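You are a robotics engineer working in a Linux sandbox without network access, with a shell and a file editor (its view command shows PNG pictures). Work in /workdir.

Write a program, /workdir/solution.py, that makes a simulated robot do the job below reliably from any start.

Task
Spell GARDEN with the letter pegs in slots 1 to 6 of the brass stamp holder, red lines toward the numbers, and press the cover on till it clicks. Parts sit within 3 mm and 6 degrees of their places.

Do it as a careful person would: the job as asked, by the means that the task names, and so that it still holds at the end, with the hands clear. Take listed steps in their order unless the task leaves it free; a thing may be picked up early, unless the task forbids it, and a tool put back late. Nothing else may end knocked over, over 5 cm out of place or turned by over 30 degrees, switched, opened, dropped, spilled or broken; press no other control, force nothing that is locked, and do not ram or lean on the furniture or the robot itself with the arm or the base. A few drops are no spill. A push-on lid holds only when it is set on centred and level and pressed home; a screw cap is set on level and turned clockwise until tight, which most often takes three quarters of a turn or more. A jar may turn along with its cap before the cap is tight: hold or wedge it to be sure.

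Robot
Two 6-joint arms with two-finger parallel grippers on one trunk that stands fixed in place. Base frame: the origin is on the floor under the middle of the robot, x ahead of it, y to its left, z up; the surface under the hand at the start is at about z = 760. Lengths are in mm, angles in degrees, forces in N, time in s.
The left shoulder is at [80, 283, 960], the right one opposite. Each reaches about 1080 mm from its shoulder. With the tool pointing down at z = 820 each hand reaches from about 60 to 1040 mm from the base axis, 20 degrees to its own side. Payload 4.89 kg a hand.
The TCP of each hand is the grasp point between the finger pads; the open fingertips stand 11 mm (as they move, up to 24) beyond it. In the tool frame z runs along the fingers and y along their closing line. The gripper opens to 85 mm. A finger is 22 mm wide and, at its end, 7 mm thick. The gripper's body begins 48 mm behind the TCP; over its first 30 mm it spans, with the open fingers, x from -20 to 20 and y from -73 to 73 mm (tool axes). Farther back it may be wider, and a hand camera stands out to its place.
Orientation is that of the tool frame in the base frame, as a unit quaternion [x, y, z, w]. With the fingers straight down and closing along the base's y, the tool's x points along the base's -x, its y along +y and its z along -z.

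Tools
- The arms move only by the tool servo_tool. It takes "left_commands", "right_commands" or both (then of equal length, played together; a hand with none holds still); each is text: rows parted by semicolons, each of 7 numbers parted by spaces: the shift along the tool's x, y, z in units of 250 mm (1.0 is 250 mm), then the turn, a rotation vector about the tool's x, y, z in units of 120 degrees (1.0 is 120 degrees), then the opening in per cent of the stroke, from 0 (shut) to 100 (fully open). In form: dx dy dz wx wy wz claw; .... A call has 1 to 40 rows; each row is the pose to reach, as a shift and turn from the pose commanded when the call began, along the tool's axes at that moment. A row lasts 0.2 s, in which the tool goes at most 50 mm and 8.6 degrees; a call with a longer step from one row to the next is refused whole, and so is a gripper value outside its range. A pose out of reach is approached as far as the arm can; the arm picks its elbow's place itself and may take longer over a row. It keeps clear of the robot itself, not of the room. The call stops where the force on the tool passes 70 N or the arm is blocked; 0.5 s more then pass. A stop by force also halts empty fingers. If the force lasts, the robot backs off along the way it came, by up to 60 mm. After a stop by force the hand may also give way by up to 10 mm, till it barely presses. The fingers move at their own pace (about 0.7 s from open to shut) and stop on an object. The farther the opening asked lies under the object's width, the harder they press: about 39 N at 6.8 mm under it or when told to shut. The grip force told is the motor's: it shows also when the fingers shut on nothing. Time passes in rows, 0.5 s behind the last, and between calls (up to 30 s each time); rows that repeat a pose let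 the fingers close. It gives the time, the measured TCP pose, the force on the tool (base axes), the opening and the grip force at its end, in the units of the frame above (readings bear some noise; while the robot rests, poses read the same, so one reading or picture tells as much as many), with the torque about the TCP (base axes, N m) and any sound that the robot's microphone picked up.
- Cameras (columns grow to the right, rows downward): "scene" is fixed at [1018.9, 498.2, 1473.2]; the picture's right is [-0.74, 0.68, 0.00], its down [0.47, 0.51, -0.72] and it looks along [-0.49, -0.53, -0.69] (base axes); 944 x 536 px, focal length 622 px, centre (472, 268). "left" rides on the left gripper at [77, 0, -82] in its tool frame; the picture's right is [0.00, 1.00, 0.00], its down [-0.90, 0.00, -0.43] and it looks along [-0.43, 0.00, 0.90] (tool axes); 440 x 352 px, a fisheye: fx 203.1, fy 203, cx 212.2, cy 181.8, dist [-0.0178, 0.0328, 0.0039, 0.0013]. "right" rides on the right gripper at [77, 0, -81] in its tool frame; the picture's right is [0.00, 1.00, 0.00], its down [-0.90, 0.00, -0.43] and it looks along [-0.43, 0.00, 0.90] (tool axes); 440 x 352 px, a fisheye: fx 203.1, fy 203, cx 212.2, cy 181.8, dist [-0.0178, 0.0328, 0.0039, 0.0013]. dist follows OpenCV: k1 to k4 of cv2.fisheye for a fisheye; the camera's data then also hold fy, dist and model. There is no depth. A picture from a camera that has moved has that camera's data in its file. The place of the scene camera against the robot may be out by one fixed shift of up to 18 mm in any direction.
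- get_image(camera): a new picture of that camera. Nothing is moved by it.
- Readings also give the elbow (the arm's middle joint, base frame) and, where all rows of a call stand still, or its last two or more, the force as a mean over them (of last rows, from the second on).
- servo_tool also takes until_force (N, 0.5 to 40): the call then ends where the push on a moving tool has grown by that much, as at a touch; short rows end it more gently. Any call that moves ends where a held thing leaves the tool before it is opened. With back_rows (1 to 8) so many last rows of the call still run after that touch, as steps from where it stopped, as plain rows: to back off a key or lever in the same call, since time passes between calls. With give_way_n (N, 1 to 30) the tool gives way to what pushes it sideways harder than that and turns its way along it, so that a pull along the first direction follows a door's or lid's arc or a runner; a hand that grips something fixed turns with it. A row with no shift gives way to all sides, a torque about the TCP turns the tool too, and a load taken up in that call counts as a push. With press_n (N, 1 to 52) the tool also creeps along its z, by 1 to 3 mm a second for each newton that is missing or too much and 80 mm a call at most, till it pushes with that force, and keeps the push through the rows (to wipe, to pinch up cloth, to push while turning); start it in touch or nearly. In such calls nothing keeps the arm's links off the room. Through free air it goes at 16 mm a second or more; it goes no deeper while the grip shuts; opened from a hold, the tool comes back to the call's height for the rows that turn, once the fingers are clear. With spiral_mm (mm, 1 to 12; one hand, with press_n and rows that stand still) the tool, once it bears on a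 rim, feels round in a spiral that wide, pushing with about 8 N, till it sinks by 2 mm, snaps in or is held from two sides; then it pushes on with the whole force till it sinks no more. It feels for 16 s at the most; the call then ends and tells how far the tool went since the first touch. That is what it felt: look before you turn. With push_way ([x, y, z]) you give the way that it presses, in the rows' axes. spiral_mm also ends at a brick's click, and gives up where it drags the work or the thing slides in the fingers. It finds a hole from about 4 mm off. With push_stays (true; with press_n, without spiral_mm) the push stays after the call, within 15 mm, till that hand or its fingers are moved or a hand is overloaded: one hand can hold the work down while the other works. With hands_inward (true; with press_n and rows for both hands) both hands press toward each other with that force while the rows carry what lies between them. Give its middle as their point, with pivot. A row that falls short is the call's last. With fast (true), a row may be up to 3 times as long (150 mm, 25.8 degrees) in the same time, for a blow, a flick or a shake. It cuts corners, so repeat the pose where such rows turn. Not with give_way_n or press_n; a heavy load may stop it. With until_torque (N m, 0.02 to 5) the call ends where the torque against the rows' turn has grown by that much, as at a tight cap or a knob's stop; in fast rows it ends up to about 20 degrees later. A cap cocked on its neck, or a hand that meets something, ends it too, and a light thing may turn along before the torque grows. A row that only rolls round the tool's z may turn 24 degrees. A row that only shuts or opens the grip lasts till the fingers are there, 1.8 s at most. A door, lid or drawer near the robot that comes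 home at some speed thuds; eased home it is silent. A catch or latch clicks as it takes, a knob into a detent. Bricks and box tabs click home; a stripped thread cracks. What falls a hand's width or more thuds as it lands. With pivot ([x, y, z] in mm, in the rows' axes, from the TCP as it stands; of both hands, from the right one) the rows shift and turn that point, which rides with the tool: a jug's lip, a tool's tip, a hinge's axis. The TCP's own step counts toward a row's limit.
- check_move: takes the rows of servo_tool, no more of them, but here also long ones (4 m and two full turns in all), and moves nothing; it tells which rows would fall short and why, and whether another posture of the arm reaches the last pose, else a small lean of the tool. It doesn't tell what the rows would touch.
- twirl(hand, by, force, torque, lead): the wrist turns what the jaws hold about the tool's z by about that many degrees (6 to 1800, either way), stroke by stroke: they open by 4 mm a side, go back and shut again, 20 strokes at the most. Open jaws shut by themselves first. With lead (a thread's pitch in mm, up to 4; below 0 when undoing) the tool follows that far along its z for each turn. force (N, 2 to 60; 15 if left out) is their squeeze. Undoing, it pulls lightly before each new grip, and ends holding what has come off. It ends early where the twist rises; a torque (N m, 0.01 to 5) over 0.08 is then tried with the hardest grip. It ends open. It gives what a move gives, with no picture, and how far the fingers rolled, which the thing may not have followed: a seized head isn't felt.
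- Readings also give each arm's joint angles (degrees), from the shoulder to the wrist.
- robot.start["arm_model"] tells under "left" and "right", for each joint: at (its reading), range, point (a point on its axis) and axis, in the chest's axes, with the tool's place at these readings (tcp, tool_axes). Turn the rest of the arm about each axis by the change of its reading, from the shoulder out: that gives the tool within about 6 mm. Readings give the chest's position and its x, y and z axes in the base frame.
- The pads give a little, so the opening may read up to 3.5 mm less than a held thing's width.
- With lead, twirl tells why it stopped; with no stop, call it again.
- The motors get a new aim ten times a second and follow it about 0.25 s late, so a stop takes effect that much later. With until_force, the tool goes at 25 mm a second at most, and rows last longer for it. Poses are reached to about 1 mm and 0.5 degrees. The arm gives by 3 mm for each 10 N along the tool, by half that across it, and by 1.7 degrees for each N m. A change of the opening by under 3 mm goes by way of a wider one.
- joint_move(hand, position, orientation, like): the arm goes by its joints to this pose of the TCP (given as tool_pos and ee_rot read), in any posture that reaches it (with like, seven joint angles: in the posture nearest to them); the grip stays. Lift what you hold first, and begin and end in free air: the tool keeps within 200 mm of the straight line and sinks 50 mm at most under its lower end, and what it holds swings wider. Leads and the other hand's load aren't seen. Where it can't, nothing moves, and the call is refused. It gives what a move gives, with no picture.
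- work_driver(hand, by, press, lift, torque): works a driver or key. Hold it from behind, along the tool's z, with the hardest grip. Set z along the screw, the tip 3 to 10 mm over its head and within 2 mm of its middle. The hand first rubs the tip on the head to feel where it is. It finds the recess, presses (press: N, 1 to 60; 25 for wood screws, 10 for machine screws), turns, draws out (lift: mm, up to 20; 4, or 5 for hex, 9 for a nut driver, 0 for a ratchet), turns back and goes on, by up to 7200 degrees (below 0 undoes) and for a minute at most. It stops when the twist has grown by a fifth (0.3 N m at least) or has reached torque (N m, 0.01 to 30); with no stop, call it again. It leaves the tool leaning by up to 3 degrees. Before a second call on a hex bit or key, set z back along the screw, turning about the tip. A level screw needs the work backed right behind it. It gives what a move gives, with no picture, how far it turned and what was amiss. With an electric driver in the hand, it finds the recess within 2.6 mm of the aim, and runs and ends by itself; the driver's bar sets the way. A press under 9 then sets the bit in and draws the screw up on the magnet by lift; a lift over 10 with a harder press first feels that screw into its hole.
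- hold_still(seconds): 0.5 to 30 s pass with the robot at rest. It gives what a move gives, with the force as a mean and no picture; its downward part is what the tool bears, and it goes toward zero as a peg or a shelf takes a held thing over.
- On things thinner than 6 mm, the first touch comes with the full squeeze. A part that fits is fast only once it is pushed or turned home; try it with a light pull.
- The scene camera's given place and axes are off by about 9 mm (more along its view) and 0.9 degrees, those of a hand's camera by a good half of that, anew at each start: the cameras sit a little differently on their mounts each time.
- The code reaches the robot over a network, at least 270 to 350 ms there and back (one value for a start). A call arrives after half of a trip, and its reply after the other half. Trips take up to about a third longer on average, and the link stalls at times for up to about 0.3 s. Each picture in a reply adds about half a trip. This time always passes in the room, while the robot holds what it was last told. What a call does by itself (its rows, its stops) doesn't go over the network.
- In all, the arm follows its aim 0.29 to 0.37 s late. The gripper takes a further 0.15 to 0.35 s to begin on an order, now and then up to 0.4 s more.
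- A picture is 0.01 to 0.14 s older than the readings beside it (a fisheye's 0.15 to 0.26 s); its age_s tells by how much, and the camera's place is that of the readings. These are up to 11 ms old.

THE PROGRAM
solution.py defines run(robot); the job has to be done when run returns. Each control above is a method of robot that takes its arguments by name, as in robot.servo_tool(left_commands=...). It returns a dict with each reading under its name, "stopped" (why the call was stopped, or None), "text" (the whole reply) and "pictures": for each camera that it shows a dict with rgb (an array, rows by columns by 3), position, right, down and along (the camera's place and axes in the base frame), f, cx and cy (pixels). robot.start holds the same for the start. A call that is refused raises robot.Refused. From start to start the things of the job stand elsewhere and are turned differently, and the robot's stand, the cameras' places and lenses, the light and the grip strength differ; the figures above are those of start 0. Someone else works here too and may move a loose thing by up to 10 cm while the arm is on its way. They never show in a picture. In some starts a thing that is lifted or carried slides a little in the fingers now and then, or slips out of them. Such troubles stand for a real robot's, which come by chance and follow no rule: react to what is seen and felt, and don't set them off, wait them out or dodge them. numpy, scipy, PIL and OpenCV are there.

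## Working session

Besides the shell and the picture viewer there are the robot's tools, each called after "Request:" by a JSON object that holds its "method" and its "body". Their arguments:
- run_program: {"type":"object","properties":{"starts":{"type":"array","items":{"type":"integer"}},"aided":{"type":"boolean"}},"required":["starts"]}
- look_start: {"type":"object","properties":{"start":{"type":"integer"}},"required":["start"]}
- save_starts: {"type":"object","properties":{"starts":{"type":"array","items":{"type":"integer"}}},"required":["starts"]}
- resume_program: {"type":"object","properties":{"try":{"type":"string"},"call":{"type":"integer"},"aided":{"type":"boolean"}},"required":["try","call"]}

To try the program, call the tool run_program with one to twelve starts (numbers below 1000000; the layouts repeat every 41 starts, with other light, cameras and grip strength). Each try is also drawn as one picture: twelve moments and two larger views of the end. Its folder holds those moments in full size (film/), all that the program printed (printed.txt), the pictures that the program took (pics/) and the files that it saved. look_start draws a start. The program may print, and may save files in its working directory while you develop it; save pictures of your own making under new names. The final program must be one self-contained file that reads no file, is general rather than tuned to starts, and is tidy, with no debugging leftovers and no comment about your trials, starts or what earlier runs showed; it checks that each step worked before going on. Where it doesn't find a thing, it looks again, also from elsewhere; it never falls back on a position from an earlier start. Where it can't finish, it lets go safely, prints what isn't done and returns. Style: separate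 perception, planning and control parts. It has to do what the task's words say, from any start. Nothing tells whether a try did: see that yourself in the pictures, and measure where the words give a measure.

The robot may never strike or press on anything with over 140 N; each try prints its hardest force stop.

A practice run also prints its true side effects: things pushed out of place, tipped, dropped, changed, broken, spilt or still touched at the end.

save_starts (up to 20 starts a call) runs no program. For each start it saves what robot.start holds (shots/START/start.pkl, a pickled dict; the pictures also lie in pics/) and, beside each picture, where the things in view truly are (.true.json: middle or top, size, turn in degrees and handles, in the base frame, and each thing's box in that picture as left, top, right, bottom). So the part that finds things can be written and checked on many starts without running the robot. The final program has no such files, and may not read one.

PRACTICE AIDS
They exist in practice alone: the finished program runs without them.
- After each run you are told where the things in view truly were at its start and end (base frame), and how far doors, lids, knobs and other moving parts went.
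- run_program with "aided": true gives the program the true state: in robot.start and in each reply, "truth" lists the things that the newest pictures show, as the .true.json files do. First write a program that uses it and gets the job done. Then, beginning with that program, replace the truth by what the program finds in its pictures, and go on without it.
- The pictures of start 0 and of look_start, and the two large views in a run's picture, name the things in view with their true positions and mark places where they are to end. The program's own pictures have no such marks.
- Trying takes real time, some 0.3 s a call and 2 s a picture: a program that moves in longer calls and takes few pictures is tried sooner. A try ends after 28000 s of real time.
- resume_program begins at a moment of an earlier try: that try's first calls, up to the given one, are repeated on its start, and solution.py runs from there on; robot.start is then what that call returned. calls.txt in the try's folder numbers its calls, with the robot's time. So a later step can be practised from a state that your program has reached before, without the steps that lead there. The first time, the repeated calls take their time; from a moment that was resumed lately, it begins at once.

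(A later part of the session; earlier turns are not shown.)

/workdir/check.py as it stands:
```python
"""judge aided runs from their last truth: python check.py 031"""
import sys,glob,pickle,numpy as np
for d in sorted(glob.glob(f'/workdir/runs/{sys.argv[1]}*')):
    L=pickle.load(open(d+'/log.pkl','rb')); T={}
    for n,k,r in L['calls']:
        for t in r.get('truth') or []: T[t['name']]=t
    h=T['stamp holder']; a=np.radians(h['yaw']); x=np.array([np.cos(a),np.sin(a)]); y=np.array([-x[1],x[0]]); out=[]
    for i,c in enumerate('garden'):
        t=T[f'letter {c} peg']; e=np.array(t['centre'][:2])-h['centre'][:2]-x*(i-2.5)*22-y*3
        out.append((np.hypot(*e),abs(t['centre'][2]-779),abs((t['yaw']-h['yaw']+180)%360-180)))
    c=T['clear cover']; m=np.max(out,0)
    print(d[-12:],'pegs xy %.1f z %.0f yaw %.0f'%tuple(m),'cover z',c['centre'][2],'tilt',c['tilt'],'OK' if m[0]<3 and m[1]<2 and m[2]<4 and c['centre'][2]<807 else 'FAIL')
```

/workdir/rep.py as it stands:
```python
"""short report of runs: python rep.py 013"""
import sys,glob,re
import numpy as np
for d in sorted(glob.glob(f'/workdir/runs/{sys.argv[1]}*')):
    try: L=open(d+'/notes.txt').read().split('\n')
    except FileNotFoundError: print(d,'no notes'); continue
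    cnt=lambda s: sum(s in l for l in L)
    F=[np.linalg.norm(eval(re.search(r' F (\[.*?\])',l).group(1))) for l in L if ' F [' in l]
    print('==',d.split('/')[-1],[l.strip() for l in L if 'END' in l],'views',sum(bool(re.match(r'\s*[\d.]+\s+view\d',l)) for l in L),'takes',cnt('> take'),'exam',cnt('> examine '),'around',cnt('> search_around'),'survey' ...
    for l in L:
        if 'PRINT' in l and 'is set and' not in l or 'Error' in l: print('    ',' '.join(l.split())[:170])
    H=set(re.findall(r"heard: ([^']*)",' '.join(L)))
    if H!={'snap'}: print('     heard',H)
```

Request:
{"method": "run_program", "body": {"starts": [123,124,125,126,127,128,129,130,131,132,133,134], "aided": true}}

```text
start 123: the program ran to its end; ended at 1951 s after 741 calls; force stops 0; side effects: none; picture: runs/032_start123/film.png
truly, at the start (base frame, mm): stamp holder middle [720.0, -21.0, 777.0], turned -105.0 degrees; letter g peg middle [828.0, 206.0, 773.0], turned -172.0 degrees; letter a peg middle [733.0, 104.0, 770.0], turned 60.0 degrees; letter r peg middle [641.0, -420.0, 778.0], turned 174.0 degrees; letter d peg middle [647.0, 323.0, 786.0], turned 104.0 degrees; letter e peg middle [628.0, 158.0, 786.0], turned -81.0 degrees; letter n peg middle [623.0, -198.0, 786.0], turned -52.0 degrees; clear cover middle [713.0, -245.0, 793.0], turned -93.0 degrees; letter t peg middle [671.0, 269.0, 786.0], turned 3.0 degrees; letter s peg middle [738.0, 245.0, 786.0], turned -176.0 degrees; first letter board middle [681.0, 238.0, 764.0], turned -81.0 degrees; letter b peg middle [613.0, -240.0, 786.0], turned 90.0 degrees; second letter board middle [668.0, -243.0, 764.0], turned -93.0 degrees; square acrylic block middle [852.0, -172.0, 770.0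], turned -77.0 degrees; long lettering stamp middle [852.0, -172.0, 764.0], turned 103.0 degrees; pink ledger card middle [916.0, 33.0, 763.0], turned -82.0 degrees
truly, at the end (base frame, mm): stamp holder middle [651.0, -10.0, 777.0], turned -117.0 degrees; letter g peg middle [679.0, 37.0, 779.0], turned -118.0 degrees; letter a peg middle [669.0, 18.0, 779.0], turned -117.0 degrees; letter r peg middle [659.0, -2.0, 779.0], turned -118.0 degrees; letter d peg middle [649.0, -21.0, 779.0], turned -118.0 degrees; letter e peg middle [639.0, -41.0, 779.0], turned -118.0 degrees; letter n peg middle [628.0, -60.0, 779.0], turned -118.0 degrees; clear cover middle [654.0, -11.0, 805.0], turned -117.0 degrees; letter t peg middle [671.0, 269.0, 786.0], turned 3.0 degrees; letter b peg middle [612.0, -240.0, 786.0], turned 92.0 degrees; second letter board middle [668.0, -243.0, 764.0], turned -93.0 degrees; first letter board middle [681.0, 238.0, 764.0], turned -81.0 degrees; white tag middle [840.0, -610.0, 760.0], turned -96.0 degrees; letter s peg middle [738.0, 245.0, 786.0], turned -176.0 degrees
truly, parts that move: heat tool switch slides from 0 (shut) to 12 (open) mm: 0 at the start, 0 to 0 on the way, 0 at the end
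set_letter: the right hand lost what it held
set_letter: the peg R is not to be seen
set_letter: the right hand lost what it held
GARDEN is set and the cover has clicked on.

start 124: the program ran to its end; ended at 449 s after 189 calls; force stops 0; side effects: none; picture: runs/032_start124/film.png
truly, at the start (base frame, mm): stamp holder middle [626.0, 8.0, 777.0], turned 173.0 degrees; letter g peg middle [587.0, 298.0, 786.0], turned 111.0 degrees; letter a peg middle [548.0, 264.0, 786.0], turned -88.0 degrees; letter r peg middle [537.0, -250.0, 786.0], turned -9.0 degrees; letter d peg middle [551.0, 146.0, 786.0], turned 0.0 degrees; letter e peg middle [677.0, 303.0, 786.0], turned 103.0 degrees; letter n peg middle [725.0, -266.0, 786.0], turned -143.0 degrees; clear cover middle [597.0, -353.0, 789.0], turned 156.0 degrees; letter t peg middle [620.0, 234.0, 786.0], turned -1.0 degrees; first letter board middle [628.0, 203.0, 764.0], turned -85.0 degrees; letter s peg middle [686.0, 206.0, 786.0], turned 180.0 degrees; letter b peg middle [575.0, -240.0, 786.0], turned 93.0 degrees; second letter board middle [630.0, -240.0, 764.0], turned -90.0 degrees; square acrylic block middle [802.0, -171.0, 770.0], turned -77.0 degrees; long lettering stamp middle [802.0, -171.0, 764.0], turned 103.0 degrees
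truly, at the end (base frame, mm): stamp holder middle [626.0, 8.0, 777.0], turned 174.0 degrees; letter g peg middle [681.0, -1.0, 779.0], turned 174.0 degrees; letter a peg middle [659.0, 1.0, 779.0], turned 174.0 degrees; letter r peg middle [637.0, 3.0, 779.0], turned 174.0 degrees; letter d peg middle [615.0, 6.0, 779.0], turned 173.0 degrees; letter e peg middle [594.0, 8.0, 779.0], turned 174.0 degrees; letter n peg middle [571.0, 11.0, 779.0], turned 173.0 degrees; clear cover middle [626.0, 5.0, 805.0], turned 174.0 degrees; letter b peg middle [575.0, -240.0, 786.0], turned 93.0 degrees; letter t peg middle [620.0, 234.0, 786.0], turned -1.0 degrees; white tag middle [790.0, -610.0, 760.0], turned -96.0 degrees; second letter board middle [630.0, -240.0, 764.0], turned -90.0 degrees; first letter board middle [628.0, 203.0, 764.0], turned -85.0 degrees; letter s peg middle [686.0, 206.0, 786.0], turned 180.0 degrees
truly, parts that move: heat tool switch slides from 0 (shut) to 12 (open) mm: 0 at the start, 0 to 0 on the way, 0 at the end
set_letter: the right hand lost what it held
set_letter: the left hand lost what it held
GARDEN is set and the cover has clicked on.

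start 125: the program ran to its end; ended at 665 s after 253 calls; force stops 0; side effects: none; picture: runs/032_start125/film.png
truly, at the start (base frame, mm): stamp holder middle [657.0, 85.0, 777.0], turned -73.0 degrees; letter g peg middle [726.0, 341.0, 786.0], turned 7.0 degrees; letter a peg middle [540.0, 309.0, 786.0], turned -144.0 degrees; letter r peg middle [539.0, -29.0, 778.0], turned 25.0 degrees; letter d peg middle [548.0, 250.0, 786.0], turned -51.0 degrees; letter e peg middle [698.0, 174.0, 773.0], turned -171.0 degrees; letter n peg middle [569.0, -251.0, 786.0], turned 83.0 degrees; clear cover middle [694.0, -251.0, 789.0], turned -32.0 degrees; letter b peg middle [553.0, -155.0, 786.0], turned 83.0 degrees; letter t peg middle [626.0, 370.0, 786.0], turned -14.0 degrees; second letter board middle [607.0, -165.0, 764.0], turned -100.0 degrees; letter s peg middle [683.0, 328.0, 786.0], turned 167.0 degrees; first letter board middle [626.0, 338.0, 764.0], turned -98.0 degrees; square acrylic block middle [802.0, -72.0, 770.0], turned -77.0 degrees; long lettering stamp middle [802.0, -72.0, 764.0], turned 103.0 degrees; ink pad lid middle [864.0, -178.0, 766.0], turned -4.0 degrees
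truly, at the end (base frame, mm): stamp holder middle [656.0, 85.0, 777.0], turned -73.0 degrees; letter g peg middle [643.0, 138.0, 779.0], turned -73.0 degrees; letter a peg middle [649.0, 117.0, 779.0], turned -73.0 degrees; letter r peg middle [656.0, 96.0, 779.0], turned -73.0 degrees; letter d peg middle [662.0, 75.0, 779.0], turned -72.0 degrees; letter e peg middle [669.0, 54.0, 779.0], turned -73.0 degrees; letter n peg middle [676.0, 33.0, 779.0], turned -73.0 degrees; clear cover middle [659.0, 86.0, 805.0], turned -73.0 degrees; letter t peg middle [626.0, 370.0, 786.0], turned -14.0 degrees; first letter board middle [626.0, 338.0, 764.0], turned -98.0 degrees; letter s peg middle [683.0, 328.0, 786.0], turned 167.0 degrees; white tag middle [790.0, -510.0, 760.0], turned -96.0 degrees; letter b peg middle [553.0, -155.0, 786.0], turned 83.0 degrees; second letter board middle [607.0, -165.0, 764.0], turned -100.0 degrees; heat tool switch middle [910.0, -521.0, 820.0], slid to 0.0 (shut 0.0, open 12.0)
truly, parts that move: heat tool switch slides from 0 (shut) to 12 (open) mm: 0 at the start, 0 to 0 on the way, 0 at the end
set_letter: the left hand lost what it held
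GARDEN is set and the cover has clicked on.

start 126: the program ran to its end; ended at 694 s after 258 calls; force stops 0; side effects: none; picture: runs/032_start126/film.png
truly, at the start (base frame, mm): stamp holder middle [629.0, 54.0, 777.0], turned -80.0 degrees; letter g peg middle [577.0, 248.0, 786.0], turned -176.0 degrees; letter a peg middle [731.0, 224.0, 786.0], turned 60.0 degrees; letter r peg middle [752.0, -248.0, 770.0], turned 2.0 degrees; letter d peg middle [603.0, 365.0, 786.0], turned 86.0 degrees; letter e peg middle [516.0, 159.0, 778.0], turned -150.0 degrees; letter n peg middle [589.0, -313.0, 770.0], turned 68.0 degrees; clear cover middle [629.0, -75.0, 793.0], turned 0.0 degrees; letter t peg middle [623.0, 317.0, 786.0], turned -1.0 degrees; letter s peg middle [689.0, 289.0, 786.0], turned -180.0 degrees; letter b peg middle [559.0, -159.0, 786.0], turned 85.0 degrees; first letter board middle [631.0, 285.0, 764.0], turned -85.0 degrees; second letter board middle [613.0, -167.0, 764.0], turned -98.0 degrees; square acrylic block middle [802.0, -122.0, 770.0], turned -77.0 degrees; long lettering stamp middle [802.0, -122.0, 764.0], turned 103.0 degrees
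truly, at the end (base frame, mm): stamp holder middle [629.0, 54.0, 777.0], turned -80.0 degrees; letter g peg middle [622.0, 108.0, 779.0], turned -79.0 degrees; letter a peg middle [626.0, 87.0, 779.0], turned -79.0 degrees; letter r peg middle [630.0, 65.0, 779.0], turned -80.0 degrees; letter d peg middle [633.0, 43.0, 779.0], turned -80.0 degrees; letter e peg middle [638.0, 22.0, 779.0], turned -79.0 degrees; letter n peg middle [642.0, 0.0, 779.0], turned -80.0 degrees; clear cover middle [632.0, 55.0, 805.0], turned -80.0 degrees; letter t peg middle [623.0, 317.0, 786.0], turned -1.0 degrees; first letter board middle [631.0, 285.0, 764.0], turned -85.0 degrees; letter s peg middle [689.0, 289.0, 786.0], turned -180.0 degrees; white tag middle [790.0, -560.0, 760.0], turned -96.0 degrees; letter b peg middle [559.0, -159.0, 786.0], turned 85.0 degrees; second letter board middle [613.0, -167.0, 764.0], turned -98.0 degrees
truly, parts that move: heat tool switch slides from 0 (shut) to 12 (open) mm: 0 at the start, 0 to 0 on the way, 0 at the end
GARDEN is set and the cover has clicked on.

start 127: the program ran to its end; ended at 508 s after 205 calls; force stops 0; side effects: none; picture: runs/032_start127/film.png
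truly, at the start (base frame, mm): stamp holder middle [622.0, -52.0, 777.0], turned -32.0 degrees; letter g peg middle [526.0, 120.0, 786.0], turned 46.0 degrees; letter a peg middle [668.0, 111.0, 786.0], turned 120.0 degrees; letter r peg middle [745.0, -366.0, 778.0], turned 71.0 degrees; letter d peg middle [572.0, 197.0, 786.0], turned 54.0 degrees; letter e peg middle [634.0, 277.0, 786.0], turned 8.0 degrees; letter n peg middle [480.0, -233.0, 773.0], turned 91.0 degrees; clear cover middle [663.0, -282.0, 793.0], turned -70.0 degrees; letter t peg middle [627.0, 212.0, 786.0], turned -26.0 degrees; first letter board middle [621.0, 180.0, 764.0], turned -110.0 degrees; letter s peg middle [675.0, 158.0, 786.0], turned 155.0 degrees; letter b peg middle [575.0, -290.0, 786.0], turned 93.0 degrees; second letter board middle [630.0, -290.0, 764.0], turned -90.0 degrees; square acrylic block middle [802.0, -222.0, 770.0], turned -77.0 degrees; long lettering stamp middle [802.0, -222.0, 764.0], turned 103.0 degrees; ink pad lid middle [864.0, -328.0, 766.0], turned -4.0 degrees
truly, at the end (base frame, mm): stamp holder middle [623.0, -52.0, 777.0], turned -32.0 degrees; letter g peg middle [578.0, -20.0, 779.0], turned -32.0 degrees; letter a peg middle [597.0, -32.0, 779.0], turned -32.0 degrees; letter r peg middle [615.0, -43.0, 779.0], turned -32.0 degrees; letter d peg middle [634.0, -55.0, 779.0], turned -32.0 degrees; letter e peg middle [653.0, -67.0, 779.0], turned -32.0 degrees; letter n peg middle [671.0, -79.0, 779.0], turned -32.0 degrees; clear cover middle [624.0, -49.0, 805.0], turned -32.0 degrees; letter b peg middle [575.0, -290.0, 786.0], turned 93.0 degrees; second letter board middle [630.0, -290.0, 764.0], turned -90.0 degrees; white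 tag middle [790.0, -660.0, 760.0], turned -96.0 degrees; letter t peg middle [627.0, 212.0, 786.0], turned -26.0 degrees; first letter board middle [621.0, 180.0, 764.0], turned -110.0 degrees
set_letter: the peg is not where it was
set_letter: the peg is not where it was
GARDEN is set and the cover has clicked on.

start 128: the program ran to its end; ended at 470 s after 191 calls; force stops 0; side effects: none; picture: runs/032_start128/film.png
truly, at the start (base frame, mm): stamp holder middle [626.0, 80.0, 777.0], turned -168.0 degrees; letter g peg middle [730.0, 366.0, 786.0], turned -154.0 degrees; letter a peg middle [629.0, 289.0, 786.0], turned 95.0 degrees; letter r peg middle [610.0, -156.0, 786.0], turned -142.0 degrees; letter d peg middle [508.0, 163.0, 773.0], turned 164.0 degrees; letter e peg middle [632.0, 381.0, 786.0], turned -5.0 degrees; letter n peg middle [523.0, -118.0, 786.0], turned 3.0 degrees; clear cover middle [643.0, -272.0, 789.0], turned 94.0 degrees; letter t peg middle [625.0, 339.0, 786.0], turned -11.0 degrees; first letter board middle [628.0, 307.0, 764.0], turned -95.0 degrees; letter s peg middle [685.0, 300.0, 786.0], turned 170.0 degrees; letter b peg middle [554.0, -211.0, 786.0], turned 106.0 degrees; second letter board middle [607.0, -199.0, 764.0], turned -77.0 degrees; square acrylic block middle [802.0, -121.0, 770.0], turned -77.0 degrees; long lettering stamp middle [802.0, -121.0, 764.0], turned 103.0 degrees
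truly, at the end (base frame, mm): stamp holder middle [626.0, 80.0, 777.0], turned -168.0 degrees; letter g peg middle [680.0, 89.0, 779.0], turned -168.0 degrees; letter a peg middle [659.0, 84.0, 779.0], turned -167.0 degrees; letter r peg middle [637.0, 79.0, 779.0], turned -168.0 degrees; letter d peg middle [616.0, 74.0, 779.0], turned -168.0 degrees; letter e peg middle [594.0, 70.0, 779.0], turned -168.0 degrees; letter n peg middle [573.0, 65.0, 779.0], turned -168.0 degrees; clear cover middle [627.0, 77.0, 805.0], turned 12.0 degrees; letter t peg middle [625.0, 339.0, 786.0], turned -11.0 degrees; first letter board middle [628.0, 307.0, 764.0], turned -95.0 degrees; letter s peg middle [685.0, 300.0, 786.0], turned 170.0 degrees; white tag middle [790.0, -560.0, 760.0], turned -96.0 degrees; letter b peg middle [554.0, -211.0, 786.0], turned 106.0 degrees; second letter board middle [607.0, -199.0, 764.0], turned -77.0 degrees; heat tool switch middle [910.0, -571.0, 820.0], slid to 0.0 (shut 0.0, open 12.0)
truly, parts that move: heat tool switch slides from 0 (shut) to 12 (open) mm: 0 at the start, 0 to 0 on the way, 0 at the end
GARDEN is set and the cover has clicked on.

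start 129: the program ran to its end; ended at 502 s after 203 calls; force stops 0; side effects: none; picture: runs/032_start129/film.png
truly, at the start (base frame, mm): stamp holder middle [677.0, -46.0, 777.0], turned 146.0 degrees; letter g peg middle [799.0, 290.0, 771.0], turned 7.0 degrees; letter a peg middle [757.0, 114.0, 778.0], turned -124.0 degrees; letter r peg middle [541.0, -173.0, 770.0], turned -179.0 degrees; letter d peg middle [663.0, 334.0, 786.0], turned 143.0 degrees; letter e peg middle [749.0, 307.0, 786.0], turned 102.0 degrees; letter n peg middle [712.0, -210.0, 786.0], turned 105.0 degrees; clear cover middle [755.0, -337.0, 789.0], turned -41.0 degrees; letter t peg middle [664.0, 293.0, 786.0], turned -1.0 degrees; letter s peg middle [730.0, 265.0, 786.0], turned -180.0 degrees; first letter board middle [672.0, 261.0, 764.0], turned -85.0 degrees; letter b peg middle [624.0, -261.0, 786.0], turned 93.0 degrees; second letter board middle [679.0, -261.0, 764.0], turned -90.0 degrees; square acrylic block middle [852.0, -172.0, 770.0], turned -77.0 degrees; long lettering stamp middle [852.0, -172.0, 764.0], turned 103.0 degrees
truly, at the end (base frame, mm): stamp holder middle [677.0, -46.0, 777.0], turned 146.0 degrees; letter g peg middle [722.0, -79.0, 779.0], turned 146.0 degrees; letter a peg middle [703.0, -67.0, 779.0], turned 146.0 degrees; letter r peg middle [685.0, -54.0, 779.0], turned 146.0 degrees; letter d peg middle [666.0, -43.0, 779.0], turned 146.0 degrees; letter e peg middle [648.0, -30.0, 779.0], turned 146.0 degrees; letter n peg middle [630.0, -18.0, 779.0], turned 146.0 degrees; clear cover middle [676.0, -49.0, 805.0], turned -34.0 degrees; letter t peg middle [664.0, 293.0, 786.0], turned -1.0 degrees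; letter b peg middle [624.0, -261.0, 786.0], turned 93.0 degrees; first letter board middle [672.0, 261.0, 764.0], turned -85.0 degrees; second letter board middle [679.0, -261.0, 764.0], turned -90.0 degrees; letter s peg middle [730.0, 265.0, 786.0], turned -180.0 degrees; white tag middle [840.0, -610.0, 760.0], turned -96.0 degrees
GARDEN is set and the cover has clicked on.

start 130: the program ran to its end; ended at 427 s after 178 calls; force stops 0; side effects: none; picture: runs/032_start130/film.png
truly, at the start (base frame, mm): stamp holder middle [683.0, -79.0, 777.0], turned 52.0 degrees; letter g peg middle [616.0, 246.0, 786.0], turned 17.0 degrees; letter a peg middle [753.0, 97.0, 786.0], turned -122.0 degrees; letter r peg middle [575.0, -250.0, 786.0], turned 30.0 degrees; letter d peg middle [615.0, 122.0, 786.0], turned -143.0 degrees; letter e peg middle [794.0, 213.0, 786.0], turned -27.0 degrees; letter n peg middle [766.0, -337.0, 786.0], turned -34.0 degrees; clear cover middle [720.0, -299.0, 793.0], turned -89.0 degrees; letter t peg middle [690.0, 195.0, 786.0], turned -10.0 degrees; first letter board middle [693.0, 163.0, 764.0], turned -94.0 degrees; letter s peg middle [750.0, 156.0, 786.0], turned 171.0 degrees; letter b peg middle [620.0, -301.0, 786.0], turned 94.0 degrees; second letter board middle [675.0, -299.0, 764.0], turned -89.0 degrees
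truly, at the end (base frame, mm): stamp holder middle [683.0, -79.0, 777.0], turned 52.0 degrees; letter g peg middle [647.0, -121.0, 779.0], turned 52.0 degrees; letter a peg middle [661.0, -103.0, 779.0], turned 52.0 degrees; letter r peg middle [674.0, -86.0, 779.0], turned 53.0 degrees; letter d peg middle [687.0, -68.0, 779.0], turned 52.0 degrees; letter e peg middle [701.0, -51.0, 779.0], turned 53.0 degrees; letter n peg middle [715.0, -34.0, 779.0], turned 53.0 degrees; clear cover middle [681.0, -77.0, 805.0], turned -128.0 degrees; letter b peg middle [620.0, -301.0, 786.0], turned 94.0 degrees; second letter board middle [675.0, -299.0, 764.0], turned -89.0 degrees; white tag middle [840.0, -660.0, 760.0], turned -96.0 degrees; letter t peg middle [690.0, 195.0, 786.0], turned -10.0 degrees
GARDEN is set and the cover has clicked on.

start 131: the program ran to its end; ended at 544 s after 216 calls; force stops 0; side effects: none; picture: runs/032_start131/film.png
truly, at the start (base frame, mm): stamp holder middle [631.0, 106.0, 777.0], turned 36.0 degrees; letter g peg middle [603.0, 475.0, 786.0], turned -48.0 degrees; letter a peg middle [582.0, 344.0, 786.0], turned 28.0 degrees; letter r peg middle [519.0, -181.0, 786.0], turned 71.0 degrees; letter d peg middle [547.0, 511.0, 773.0], turned -11.0 degrees; letter e peg middle [633.0, 288.0, 786.0], turned -37.0 degrees; letter n peg middle [587.0, -240.0, 770.0], turned -117.0 degrees; clear cover middle [698.0, -143.0, 789.0], turned 9.0 degrees; letter b peg middle [560.0, -98.0, 786.0], turned 92.0 degrees; letter t peg middle [607.0, 414.0, 786.0], turned -4.0 degrees; first letter board middle [613.0, 382.0, 764.0], turned -88.0 degrees; second letter board middle [615.0, -99.0, 764.0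], turned -91.0 degrees; letter s peg middle [671.0, 382.0, 786.0], turned 177.0 degrees; square acrylic block middle [802.0, -21.0, 770.0], turned -77.0 degrees; long lettering stamp middle [802.0, -21.0, 764.0], turned 103.0 degrees; ink pad lid middle [864.0, -128.0, 766.0], turned -4.0 degrees
truly, at the end (base frame, mm): stamp holder middle [631.0, 106.0, 777.0], turned 36.0 degrees; letter g peg middle [585.0, 76.0, 779.0], turned 37.0 degrees; letter a peg middle [603.0, 89.0, 779.0], turned 36.0 degrees; letter r peg middle [621.0, 102.0, 779.0], turned 36.0 degrees; letter d peg middle [638.0, 115.0, 779.0], turned 36.0 degrees; letter e peg middle [656.0, 128.0, 779.0], turned 37.0 degrees; letter n peg middle [674.0, 141.0, 779.0], turned 36.0 degrees; clear cover middle [629.0, 109.0, 805.0], turned 36.0 degrees; letter t peg middle [607.0, 414.0, 786.0], turned -4.0 degrees; first letter board middle [613.0, 382.0, 764.0], turned -88.0 degrees; letter s peg middle [671.0, 382.0, 786.0], turned 177.0 degrees; white tag middle [790.0, -460.0, 760.0], turned -96.0 degrees; heat tool switch middle [910.0, -471.0, 820.0], slid to 0.0 (shut 0.0, open 12.0)
truly, parts that move: heat tool switch slides from 0 (shut) to 12 (open) mm: 0 at the start, 0 to 0 on the way, 0 at the end
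set_letter: the right hand lost what it held
GARDEN is set and the cover has clicked on.

start 132: the program ran to its end; ended at 473 s after 186 calls; force stops 0; side effects: none; picture: runs/032_start132/film.png
truly, at the start (base frame, mm): stamp holder middle [632.0, 140.0, 777.0], turned 13.0 degrees; letter g peg middle [608.0, 326.0, 786.0], turned 77.0 degrees; letter a peg middle [547.0, 429.0, 786.0], turned -19.0 degrees; letter r peg middle [515.0, -41.0, 786.0], turned 99.0 degrees; letter d peg middle [622.0, 362.0, 786.0], turned 0.0 degrees; letter e peg middle [650.0, 445.0, 786.0], turned -120.0 degrees; letter n peg middle [670.0, -21.0, 786.0], turned 108.0 degrees; clear cover middle [657.0, -148.0, 789.0], turned 116.0 degrees; letter t peg middle [633.0, 408.0, 786.0], turned -19.0 degrees; first letter board middle [631.0, 376.0, 764.0], turned -103.0 degrees; letter b peg middle [559.0, -106.0, 786.0], turned 94.0 degrees; letter s peg middle [687.0, 361.0, 786.0], turned 162.0 degrees; second letter board middle [614.0, -105.0, 764.0], turned -89.0 degrees
truly, at the end (base frame, mm): stamp holder middle [632.0, 140.0, 777.0], turned 13.0 degrees; letter g peg middle [578.0, 131.0, 779.0], turned 13.0 degrees; letter a peg middle [600.0, 135.0, 779.0], turned 13.0 degrees; letter r peg middle [621.0, 141.0, 779.0], turned 13.0 degrees; letter d peg middle [643.0, 146.0, 779.0], turned 13.0 degrees; letter e peg middle [664.0, 150.0, 779.0], turned 13.0 degrees; letter n peg middle [686.0, 156.0, 779.0], turned 13.0 degrees; clear cover middle [632.0, 143.0, 805.0], turned -167.0 degrees; letter t peg middle [633.0, 408.0, 786.0], turned -19.0 degrees; first letter board middle [631.0, 376.0, 764.0], turned -103.0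 degrees; letter s peg middle [687.0, 361.0, 786.0], turned 162.0 degrees; white tag middle [790.0, -460.0, 760.0], turned -96.0 degrees
truly, parts that move: heat tool switch slides from 0 (shut) to 12 (open) mm: 0 at the start, 0 to 0 on the way, 0 at the end
GARDEN is set and the cover has clicked on.

start 133: the program ran to its end; ended at 576 s after 229 calls; force stops 0; side effects: none; picture: runs/032_start133/film.png
truly, at the start (base frame, mm): stamp holder middle [667.0, -63.0, 777.0], turned -77.0 degrees; letter g peg middle [691.0, 66.0, 778.0], turned -84.0 degrees; letter a peg middle [655.0, 281.0, 786.0], turned -104.0 degrees; letter r peg middle [562.0, -146.0, 770.0], turned 81.0 degrees; letter d peg middle [744.0, 145.0, 778.0], turned 41.0 degrees; letter e peg middle [598.0, 329.0, 770.0], turned 129.0 degrees; letter n peg middle [483.0, -273.0, 773.0], turned -87.0 degrees; clear cover middle [702.0, -352.0, 789.0], turned -7.0 degrees; letter b peg middle [575.0, -290.0, 786.0], turned 93.0 degrees; second letter board middle [630.0, -290.0, 764.0], turned -90.0 degrees; letter t peg middle [604.0, 201.0, 786.0], turned 10.0 degrees; letter s peg middle [673.0, 186.0, 786.0], turned -169.0 degrees; first letter board middle [617.0, 171.0, 764.0], turned -74.0 degrees; square acrylic block middle [802.0, -222.0, 770.0], turned -77.0 degrees; long lettering stamp middle [802.0, -222.0, 764.0], turned 103.0 degrees; ink pad lid middle [864.0, -328.0, 766.0], turned -4.0 degrees
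truly, at the end (base frame, mm): stamp holder middle [668.0, -63.0, 777.0], turned -77.0 degrees; letter g peg middle [659.0, -9.0, 779.0], turned -77.0 degrees; letter a peg middle [663.0, -31.0, 779.0], turned -77.0 degrees; letter r peg middle [668.0, -52.0, 779.0], turned -77.0 degrees; letter d peg middle [673.0, -74.0, 779.0], turned -77.0 degrees; letter e peg middle [678.0, -95.0, 779.0], turned -77.0 degrees; letter n peg middle [683.0, -117.0, 779.0], turned -78.0 degrees; clear cover middle [670.0, -63.0, 805.0], turned -77.0 degrees; letter b peg middle [575.0, -290.0, 786.0], turned 93.0 degrees; second letter board middle [630.0, -290.0, 764.0], turned -90.0 degrees; letter t peg middle [604.0, 201.0, 786.0], turned 10.0 degrees; letter s peg middle [673.0, 186.0, 786.0], turned -169.0 degrees; first letter board middle [617.0, 171.0, 764.0], turned -74.0 degrees
truly, parts that move: blocks drawer slides from 0 (shut) to 125 (open) mm: 0 at the start, 0 to 0 on the way, 0 at the end; inks drawer slides from 0 (shut) to 125 (open) mm: 0 at the start, 0 to 0 on the way, 0 at the end
GARDEN is set and the cover has clicked on.

start 134: the program ran to its end; ended at 428 s after 175 calls; force stops 0; side effects: none; picture: runs/032_start134/film.png
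truly, at the start (base frame, mm): stamp holder middle [647.0, 30.0, 777.0], turned -49.0 degrees; letter g peg middle [515.0, 235.0, 778.0], turned 11.0 degrees; letter a peg middle [723.0, 183.0, 786.0], turned -140.0 degrees; letter r peg middle [593.0, -296.0, 786.0], turned -63.0 degrees; letter d peg middle [656.0, 222.0, 786.0], turned 41.0 degrees; letter e peg middle [540.0, 171.0, 786.0], turned 159.0 degrees; letter n peg middle [610.0, -168.0, 786.0], turned -19.0 degrees; clear cover middle [653.0, -304.0, 789.0], turned 82.0 degrees; letter t peg middle [625.0, 302.0, 786.0], turned -6.0 degrees; letter b peg middle [550.0, -197.0, 786.0], turned 83.0 degrees; first letter board middle [630.0, 270.0, 764.0], turned -90.0 degrees; second letter board middle [604.0, -206.0, 764.0], turned -100.0 degrees; letter s peg middle [688.0, 268.0, 786.0], turned 175.0 degrees; square acrylic block middle [802.0, -122.0, 770.0], turned -77.0 degrees; long lettering stamp middle [802.0, -122.0, 764.0], turned 103.0 degrees; ink pad lid middle [864.0, -228.0, 766.0], turned -4.0 degrees
truly, at the end (base frame, mm): stamp holder middle [648.0, 29.0, 777.0], turned -50.0 degrees; letter g peg middle [614.0, 73.0, 779.0], turned -50.0 degrees; letter a peg middle [628.0, 56.0, 779.0], turned -49.0 degrees; letter r peg middle [643.0, 40.0, 779.0], turned -49.0 degrees; letter d peg middle [657.0, 23.0, 779.0], turned -49.0 degrees; letter e peg middle [672.0, 6.0, 779.0], turned -50.0 degrees; letter n peg middle [686.0, -10.0, 779.0], turned -49.0 degrees; clear cover middle [650.0, 31.0, 805.0], turned 131.0 degrees; letter t peg middle [625.0, 302.0, 786.0], turned -6.0 degrees; first letter board middle [630.0, 270.0, 764.0], turned -90.0 degrees; white tag middle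 [790.0, -560.0, 760.0], turned -96.0 degrees; letter s peg middle [688.0, 268.0, 786.0], turned 175.0 degrees; letter b peg middle [550.0, -197.0, 786.0], turned 83.0 degrees; second letter board middle [604.0, -206.0, 764.0], turned -100.0 degrees; heat tool switch middle [910.0, -571.0, 820.0], slid to 0.0 (shut 0.0, open 12.0)
truly, parts that move: heat tool switch slides from 0 (shut) to 12 (open) mm: 0 at the start, 0 to 0 on the way, 0 at the end
GARDEN is set and the cover has clicked on.
```

```bash
cd /workdir && python check.py 032; python rep.py 032 2>&1 | head -120; cat debug_tail.py; cat runs/032_start123/printed.txt | head -80
```

```text
032_start123 pegs xy 0.8 z 0 yaw 1 cover z 805.0 tilt 0 OK
032_start124 pegs xy 1.2 z 0 yaw 1 cover z 805.0 tilt 0 OK
032_start125 pegs xy 1.1 z 0 yaw 1 cover z 805.0 tilt 0 OK
032_start126 pegs xy 1.1 z 0 yaw 1 cover z 805.0 tilt 0 OK
032_start127 pegs xy 0.7 z 0 yaw 0 cover z 805.0 tilt 0 OK
032_start128 pegs xy 0.8 z 0 yaw 1 cover z 805.0 tilt 0 OK
032_start129 pegs xy 1.1 z 0 yaw 0 cover z 805.0 tilt 0 OK
032_start130 pegs xy 0.7 z 0 yaw 1 cover z 805.0 tilt 0 OK
032_start131 pegs xy 0.7 z 0 yaw 1 cover z 805.0 tilt 0 OK
032_start132 pegs xy 1.3 z 0 yaw 0 cover z 805.0 tilt 0 OK
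032_start133 pegs xy 1.1 z 0 yaw 1 cover z 805.0 tilt 0 OK
032_start134 pegs xy 1.3 z 0 yaw 1 cover z 805.0 tilt 0 OK
== 032_start123 ['1951.2  END real 1745 cpu 211'] views 296 takes 17 exam 60 around 2 survey 4 spiral 0 maxF 2
     480.3 PRINT set_letter: the right hand lost what it held
     1016.1 PRINT set_letter: the peg R is not to be seen
     1644.0 PRINT set_letter: the right hand lost what it held
== 032_start124 ['448.4  END real 494 cpu 50'] views 65 takes 9 exam 0 around 2 survey 0 spiral 0 maxF 7
     209.7 PRINT set_letter: the right hand lost what it held
     306.6 PRINT set_letter: the left hand lost what it held
== 032_start125 ['664.6  END real 646 cpu 59'] views 77 takes 12 exam 4 around 1 survey 0 spiral 0 maxF 2
     216.1 PRINT set_letter: the left hand lost what it held
== 032_start126 ['693.5  END real 640 cpu 61'] views 84 takes 10 exam 9 around 0 survey 0 spiral 0 maxF 2
== 032_start127 ['507.4  END real 542 cpu 52'] views 69 takes 8 exam 1 around 2 survey 0 spiral 1 maxF 4
     135.4 PRINT set_letter: the peg is not where it was
     379.5 PRINT set_letter: the peg is not where it was
== 032_start128 ['470.0  END real 489 cpu 45'] views 62 takes 9 exam 1 around 0 survey 0 spiral 1 maxF 9
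== 032_start129 ['501.4  END real 510 cpu 47'] views 67 takes 9 exam 3 around 0 survey 0 spiral 1 maxF 7
== 032_start130 ['426.6  END real 475 cpu 46'] views 58 takes 7 exam 0 around 0 survey 0 spiral 0 maxF 7
== 032_start131 ['544.1  END real 541 cpu 47'] views 69 takes 10 exam 2 around 1 survey 0 spiral 1 maxF 4
     426.4 PRINT set_letter: the right hand lost what it held
== 032_start132 ['473.1  END real 486 cpu 45'] views 58 takes 8 exam 0 around 0 survey 0 spiral 0 maxF 4
== 032_start133 ['575.6  END real 558 cpu 51'] views 74 takes 10 exam 5 around 0 survey 0 spiral 0 maxF 2
== 032_start134 ['427.9  END real 456 cpu 42'] views 57 takes 7 exam 0 around 0 survey 0 spiral 1 maxF 17


# ---------------------------------------------------------------- development logging
import pickle as _pickle, time as _time, builtins as _builtins, traceback as _tb, functools as _ft, re as _re
np.set_printoptions(precision=2, suppress=True, linewidth=200)
_LOG = dict(views=[], calls=[], start=None); _STATE = dict(t=0.0, truth={}, depth=0, job=None)
def note(*a):
    with open("notes.txt", "a") as f: _builtins.print("%6.1f" % _STATE["t"], " " * _STATE["depth"], *a, file=f)
def print(*a):
    note("PRINT", *a); _builtins.print(*[str(x)[:150] for x in a])
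def _fmt(x):
    if isinstance(x, Pose): return "<%s yaw %.1f z%s>" % (x.p, x.yaw, x.R[:, 2])
    if isinstance(x, Peg): return "Peg(%s mid %s yaw %.1f z%s like %.2f ev %.2f)" % (x.letter, x.middle, x.pose.yaw, x.pose.R[:, 2], x.likeness, x.evidence)
    if isinstance(x, Arm): return x.side
    if isinstance(x, View): return "view%s" % getattr(x, "n", "")
    if isinstance(x, Pickup): return "Pickup(%s w%.0f open %.0f cost %.1f %s)" % (x.side, x.grip.width, x.opening, x.cost, _fmt(x.grip.tool))
    if isinstance(x, (list, tuple)): return "[" + ("\n            " if x and isinstance(x[0], Peg) else " ").join(_fmt(y) for y in x) + "]"
    if isinstance(x, (float, np.floating)): return "%.2f" % x
    if isinstance(x, (int, str, bool, dict, type(None), np.ndarray, np.bool_)): return str(x)
    return "_"
def _trace(owner, name, args=True, brief=False):
    f = owner[name] if isinstance(owner, dict) else getattr(owner, name)
    @_ft.wraps(f)
    def g(*a, **k):
        if not brief: note(">", name, _fmt([x for x in a if _fmt(x) != "_"]) if args else "")
        _STATE["depth"] += 1; t = _time.process_time()
        try: r = f(*a, **k)
        finally: _STATE["depth"] -= 1
        if brief or r is not None: note("<", name, _fmt(r), "cpu %.1f" % (_time.process_time() - t))
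        return r
    if isinstance(owner, dict): owner[name] = g
    else: setattr(owner, name, g)
for _owner, _names in ((Job, "set_letter restore pick_peg insert check_seated proofread set_cover pick_cover press_on take put_down fit_in"),
                       (Lookout, "find_holder calibrate survey search_around examine examine_cover candidate")):
    for _n in _names.split():
        if hasattr(_owner, _n): _trace(_owner, _n)
for _n in "calibrate find_pegs find_cover find_holder track_holder confirm_peg find_held_peg find_held_cover letters_seated".split():
    if _n in globals(): _trace(globals(), _n, brief=True)
_trace(Planner, "regrip", brief=True)
_photo = Arm.photograph
def _photograph(self):
    v = _photo(self); v.n = len(_LOG["views"]); job = _STATE["job"]; pic = _STATE["pic"]
    stack = [f.name for f in _tb.extract_stack() if f.name not in ("g", "_photograph")][-6:]
    _LOG["views"].append(dict(side=self.side, pic=pic, pose=(v.tool.p, v.tool.R), width=self.read("grip_width"), tag="/".join(stack), t=_STATE["t"],
                              mount=(self.camera.mount.p, self.camera.mount.R), truth=_STATE.get("seen"), filled=job.scene.filled,
                              holder=job.scene.holder and (job.scene.holder.p, job.scene.holder.R), grip=self.grip and (self.grip.tool.p, self.grip.tool.R)))
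    note("view%d" % v.n, self.side, "/".join(stack[-3:]), v.tool.p)
    return v
Arm.photograph = _photograph
_play = Arm.play
def _logged_play(self, poses, **o):
    try: return _play(self, poses, **o)
    finally:
        r = self.reading; extra = [l[:110] for l in r["text"].split("\n") if not _re.match("left|right|chest|time", l)]
        if o or extra or len(poses) == 1:
            note("  .", self.side, len(poses), o, self.pose.p, "err", self.pose.p - poses[-1].p, "F", self.read("contact_force"), "M", self.read("moment"), "w", self.read("grip_width"), self.read("finger_force"), extra)
Arm.play = _logged_play
class _Proxy:
    def __init__(self, robot): self.robot, self.start, self.Refused = robot, robot.start, robot.Refused
    def __getattr__(self, name):
        def call(**k):
            r = getattr(self.robot, name)(**k); _STATE["t"] = r.get("time") or _STATE["t"]
            _LOG["calls"].append((name, k, r))
            if name == "get_image": _STATE["pic"] = r["pictures"][k["camera"]]; _STATE["seen"] = r.get("truth")
            for t in r.get("truth") or []:
                t = {"yaw": 0, "tilt": 0, "foot_top_z": 0, "centre": [0, 0, 0], **t}
                old = _STATE["truth"].get(t["name"]); _STATE["truth"][t["name"]] = t
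                if old and (norm(np.array(old["centre"]) - t["centre"]) > 1.5 or abs(wrap(old["yaw"] - t["yaw"])) > 1.5 or old["tilt"] != t["tilt"]):
                    note("    TRUE", t["name"], t["centre"], "yaw", t["yaw"], "tilt", t["tilt"], t["foot_top_z"])
            return r
        return call
_init = Job.__init__
def _job_init(self, robot): _init(self, robot); _STATE["job"] = self
Job.__init__ = _job_init
_run = run
def run(robot):
    _LOG["start"] = dict(robot.start); t0 = _time.time()
    try: _run(_Proxy(robot))
    except BaseException: note(_tb.format_exc()); raise
    finally:
        note("END real %.0f cpu %.0f" % (_time.time() - t0, _time.process_time()))
        if type(robot).__name__ != "Replay": _pickle.dump(_LOG, open("log.pkl", "wb"))
set_letter: the right hand lost what it held
set_letter: the peg R is not to be seen
set_letter: the right hand lost what it held
GARDEN is set and the cover has clicked on.
```

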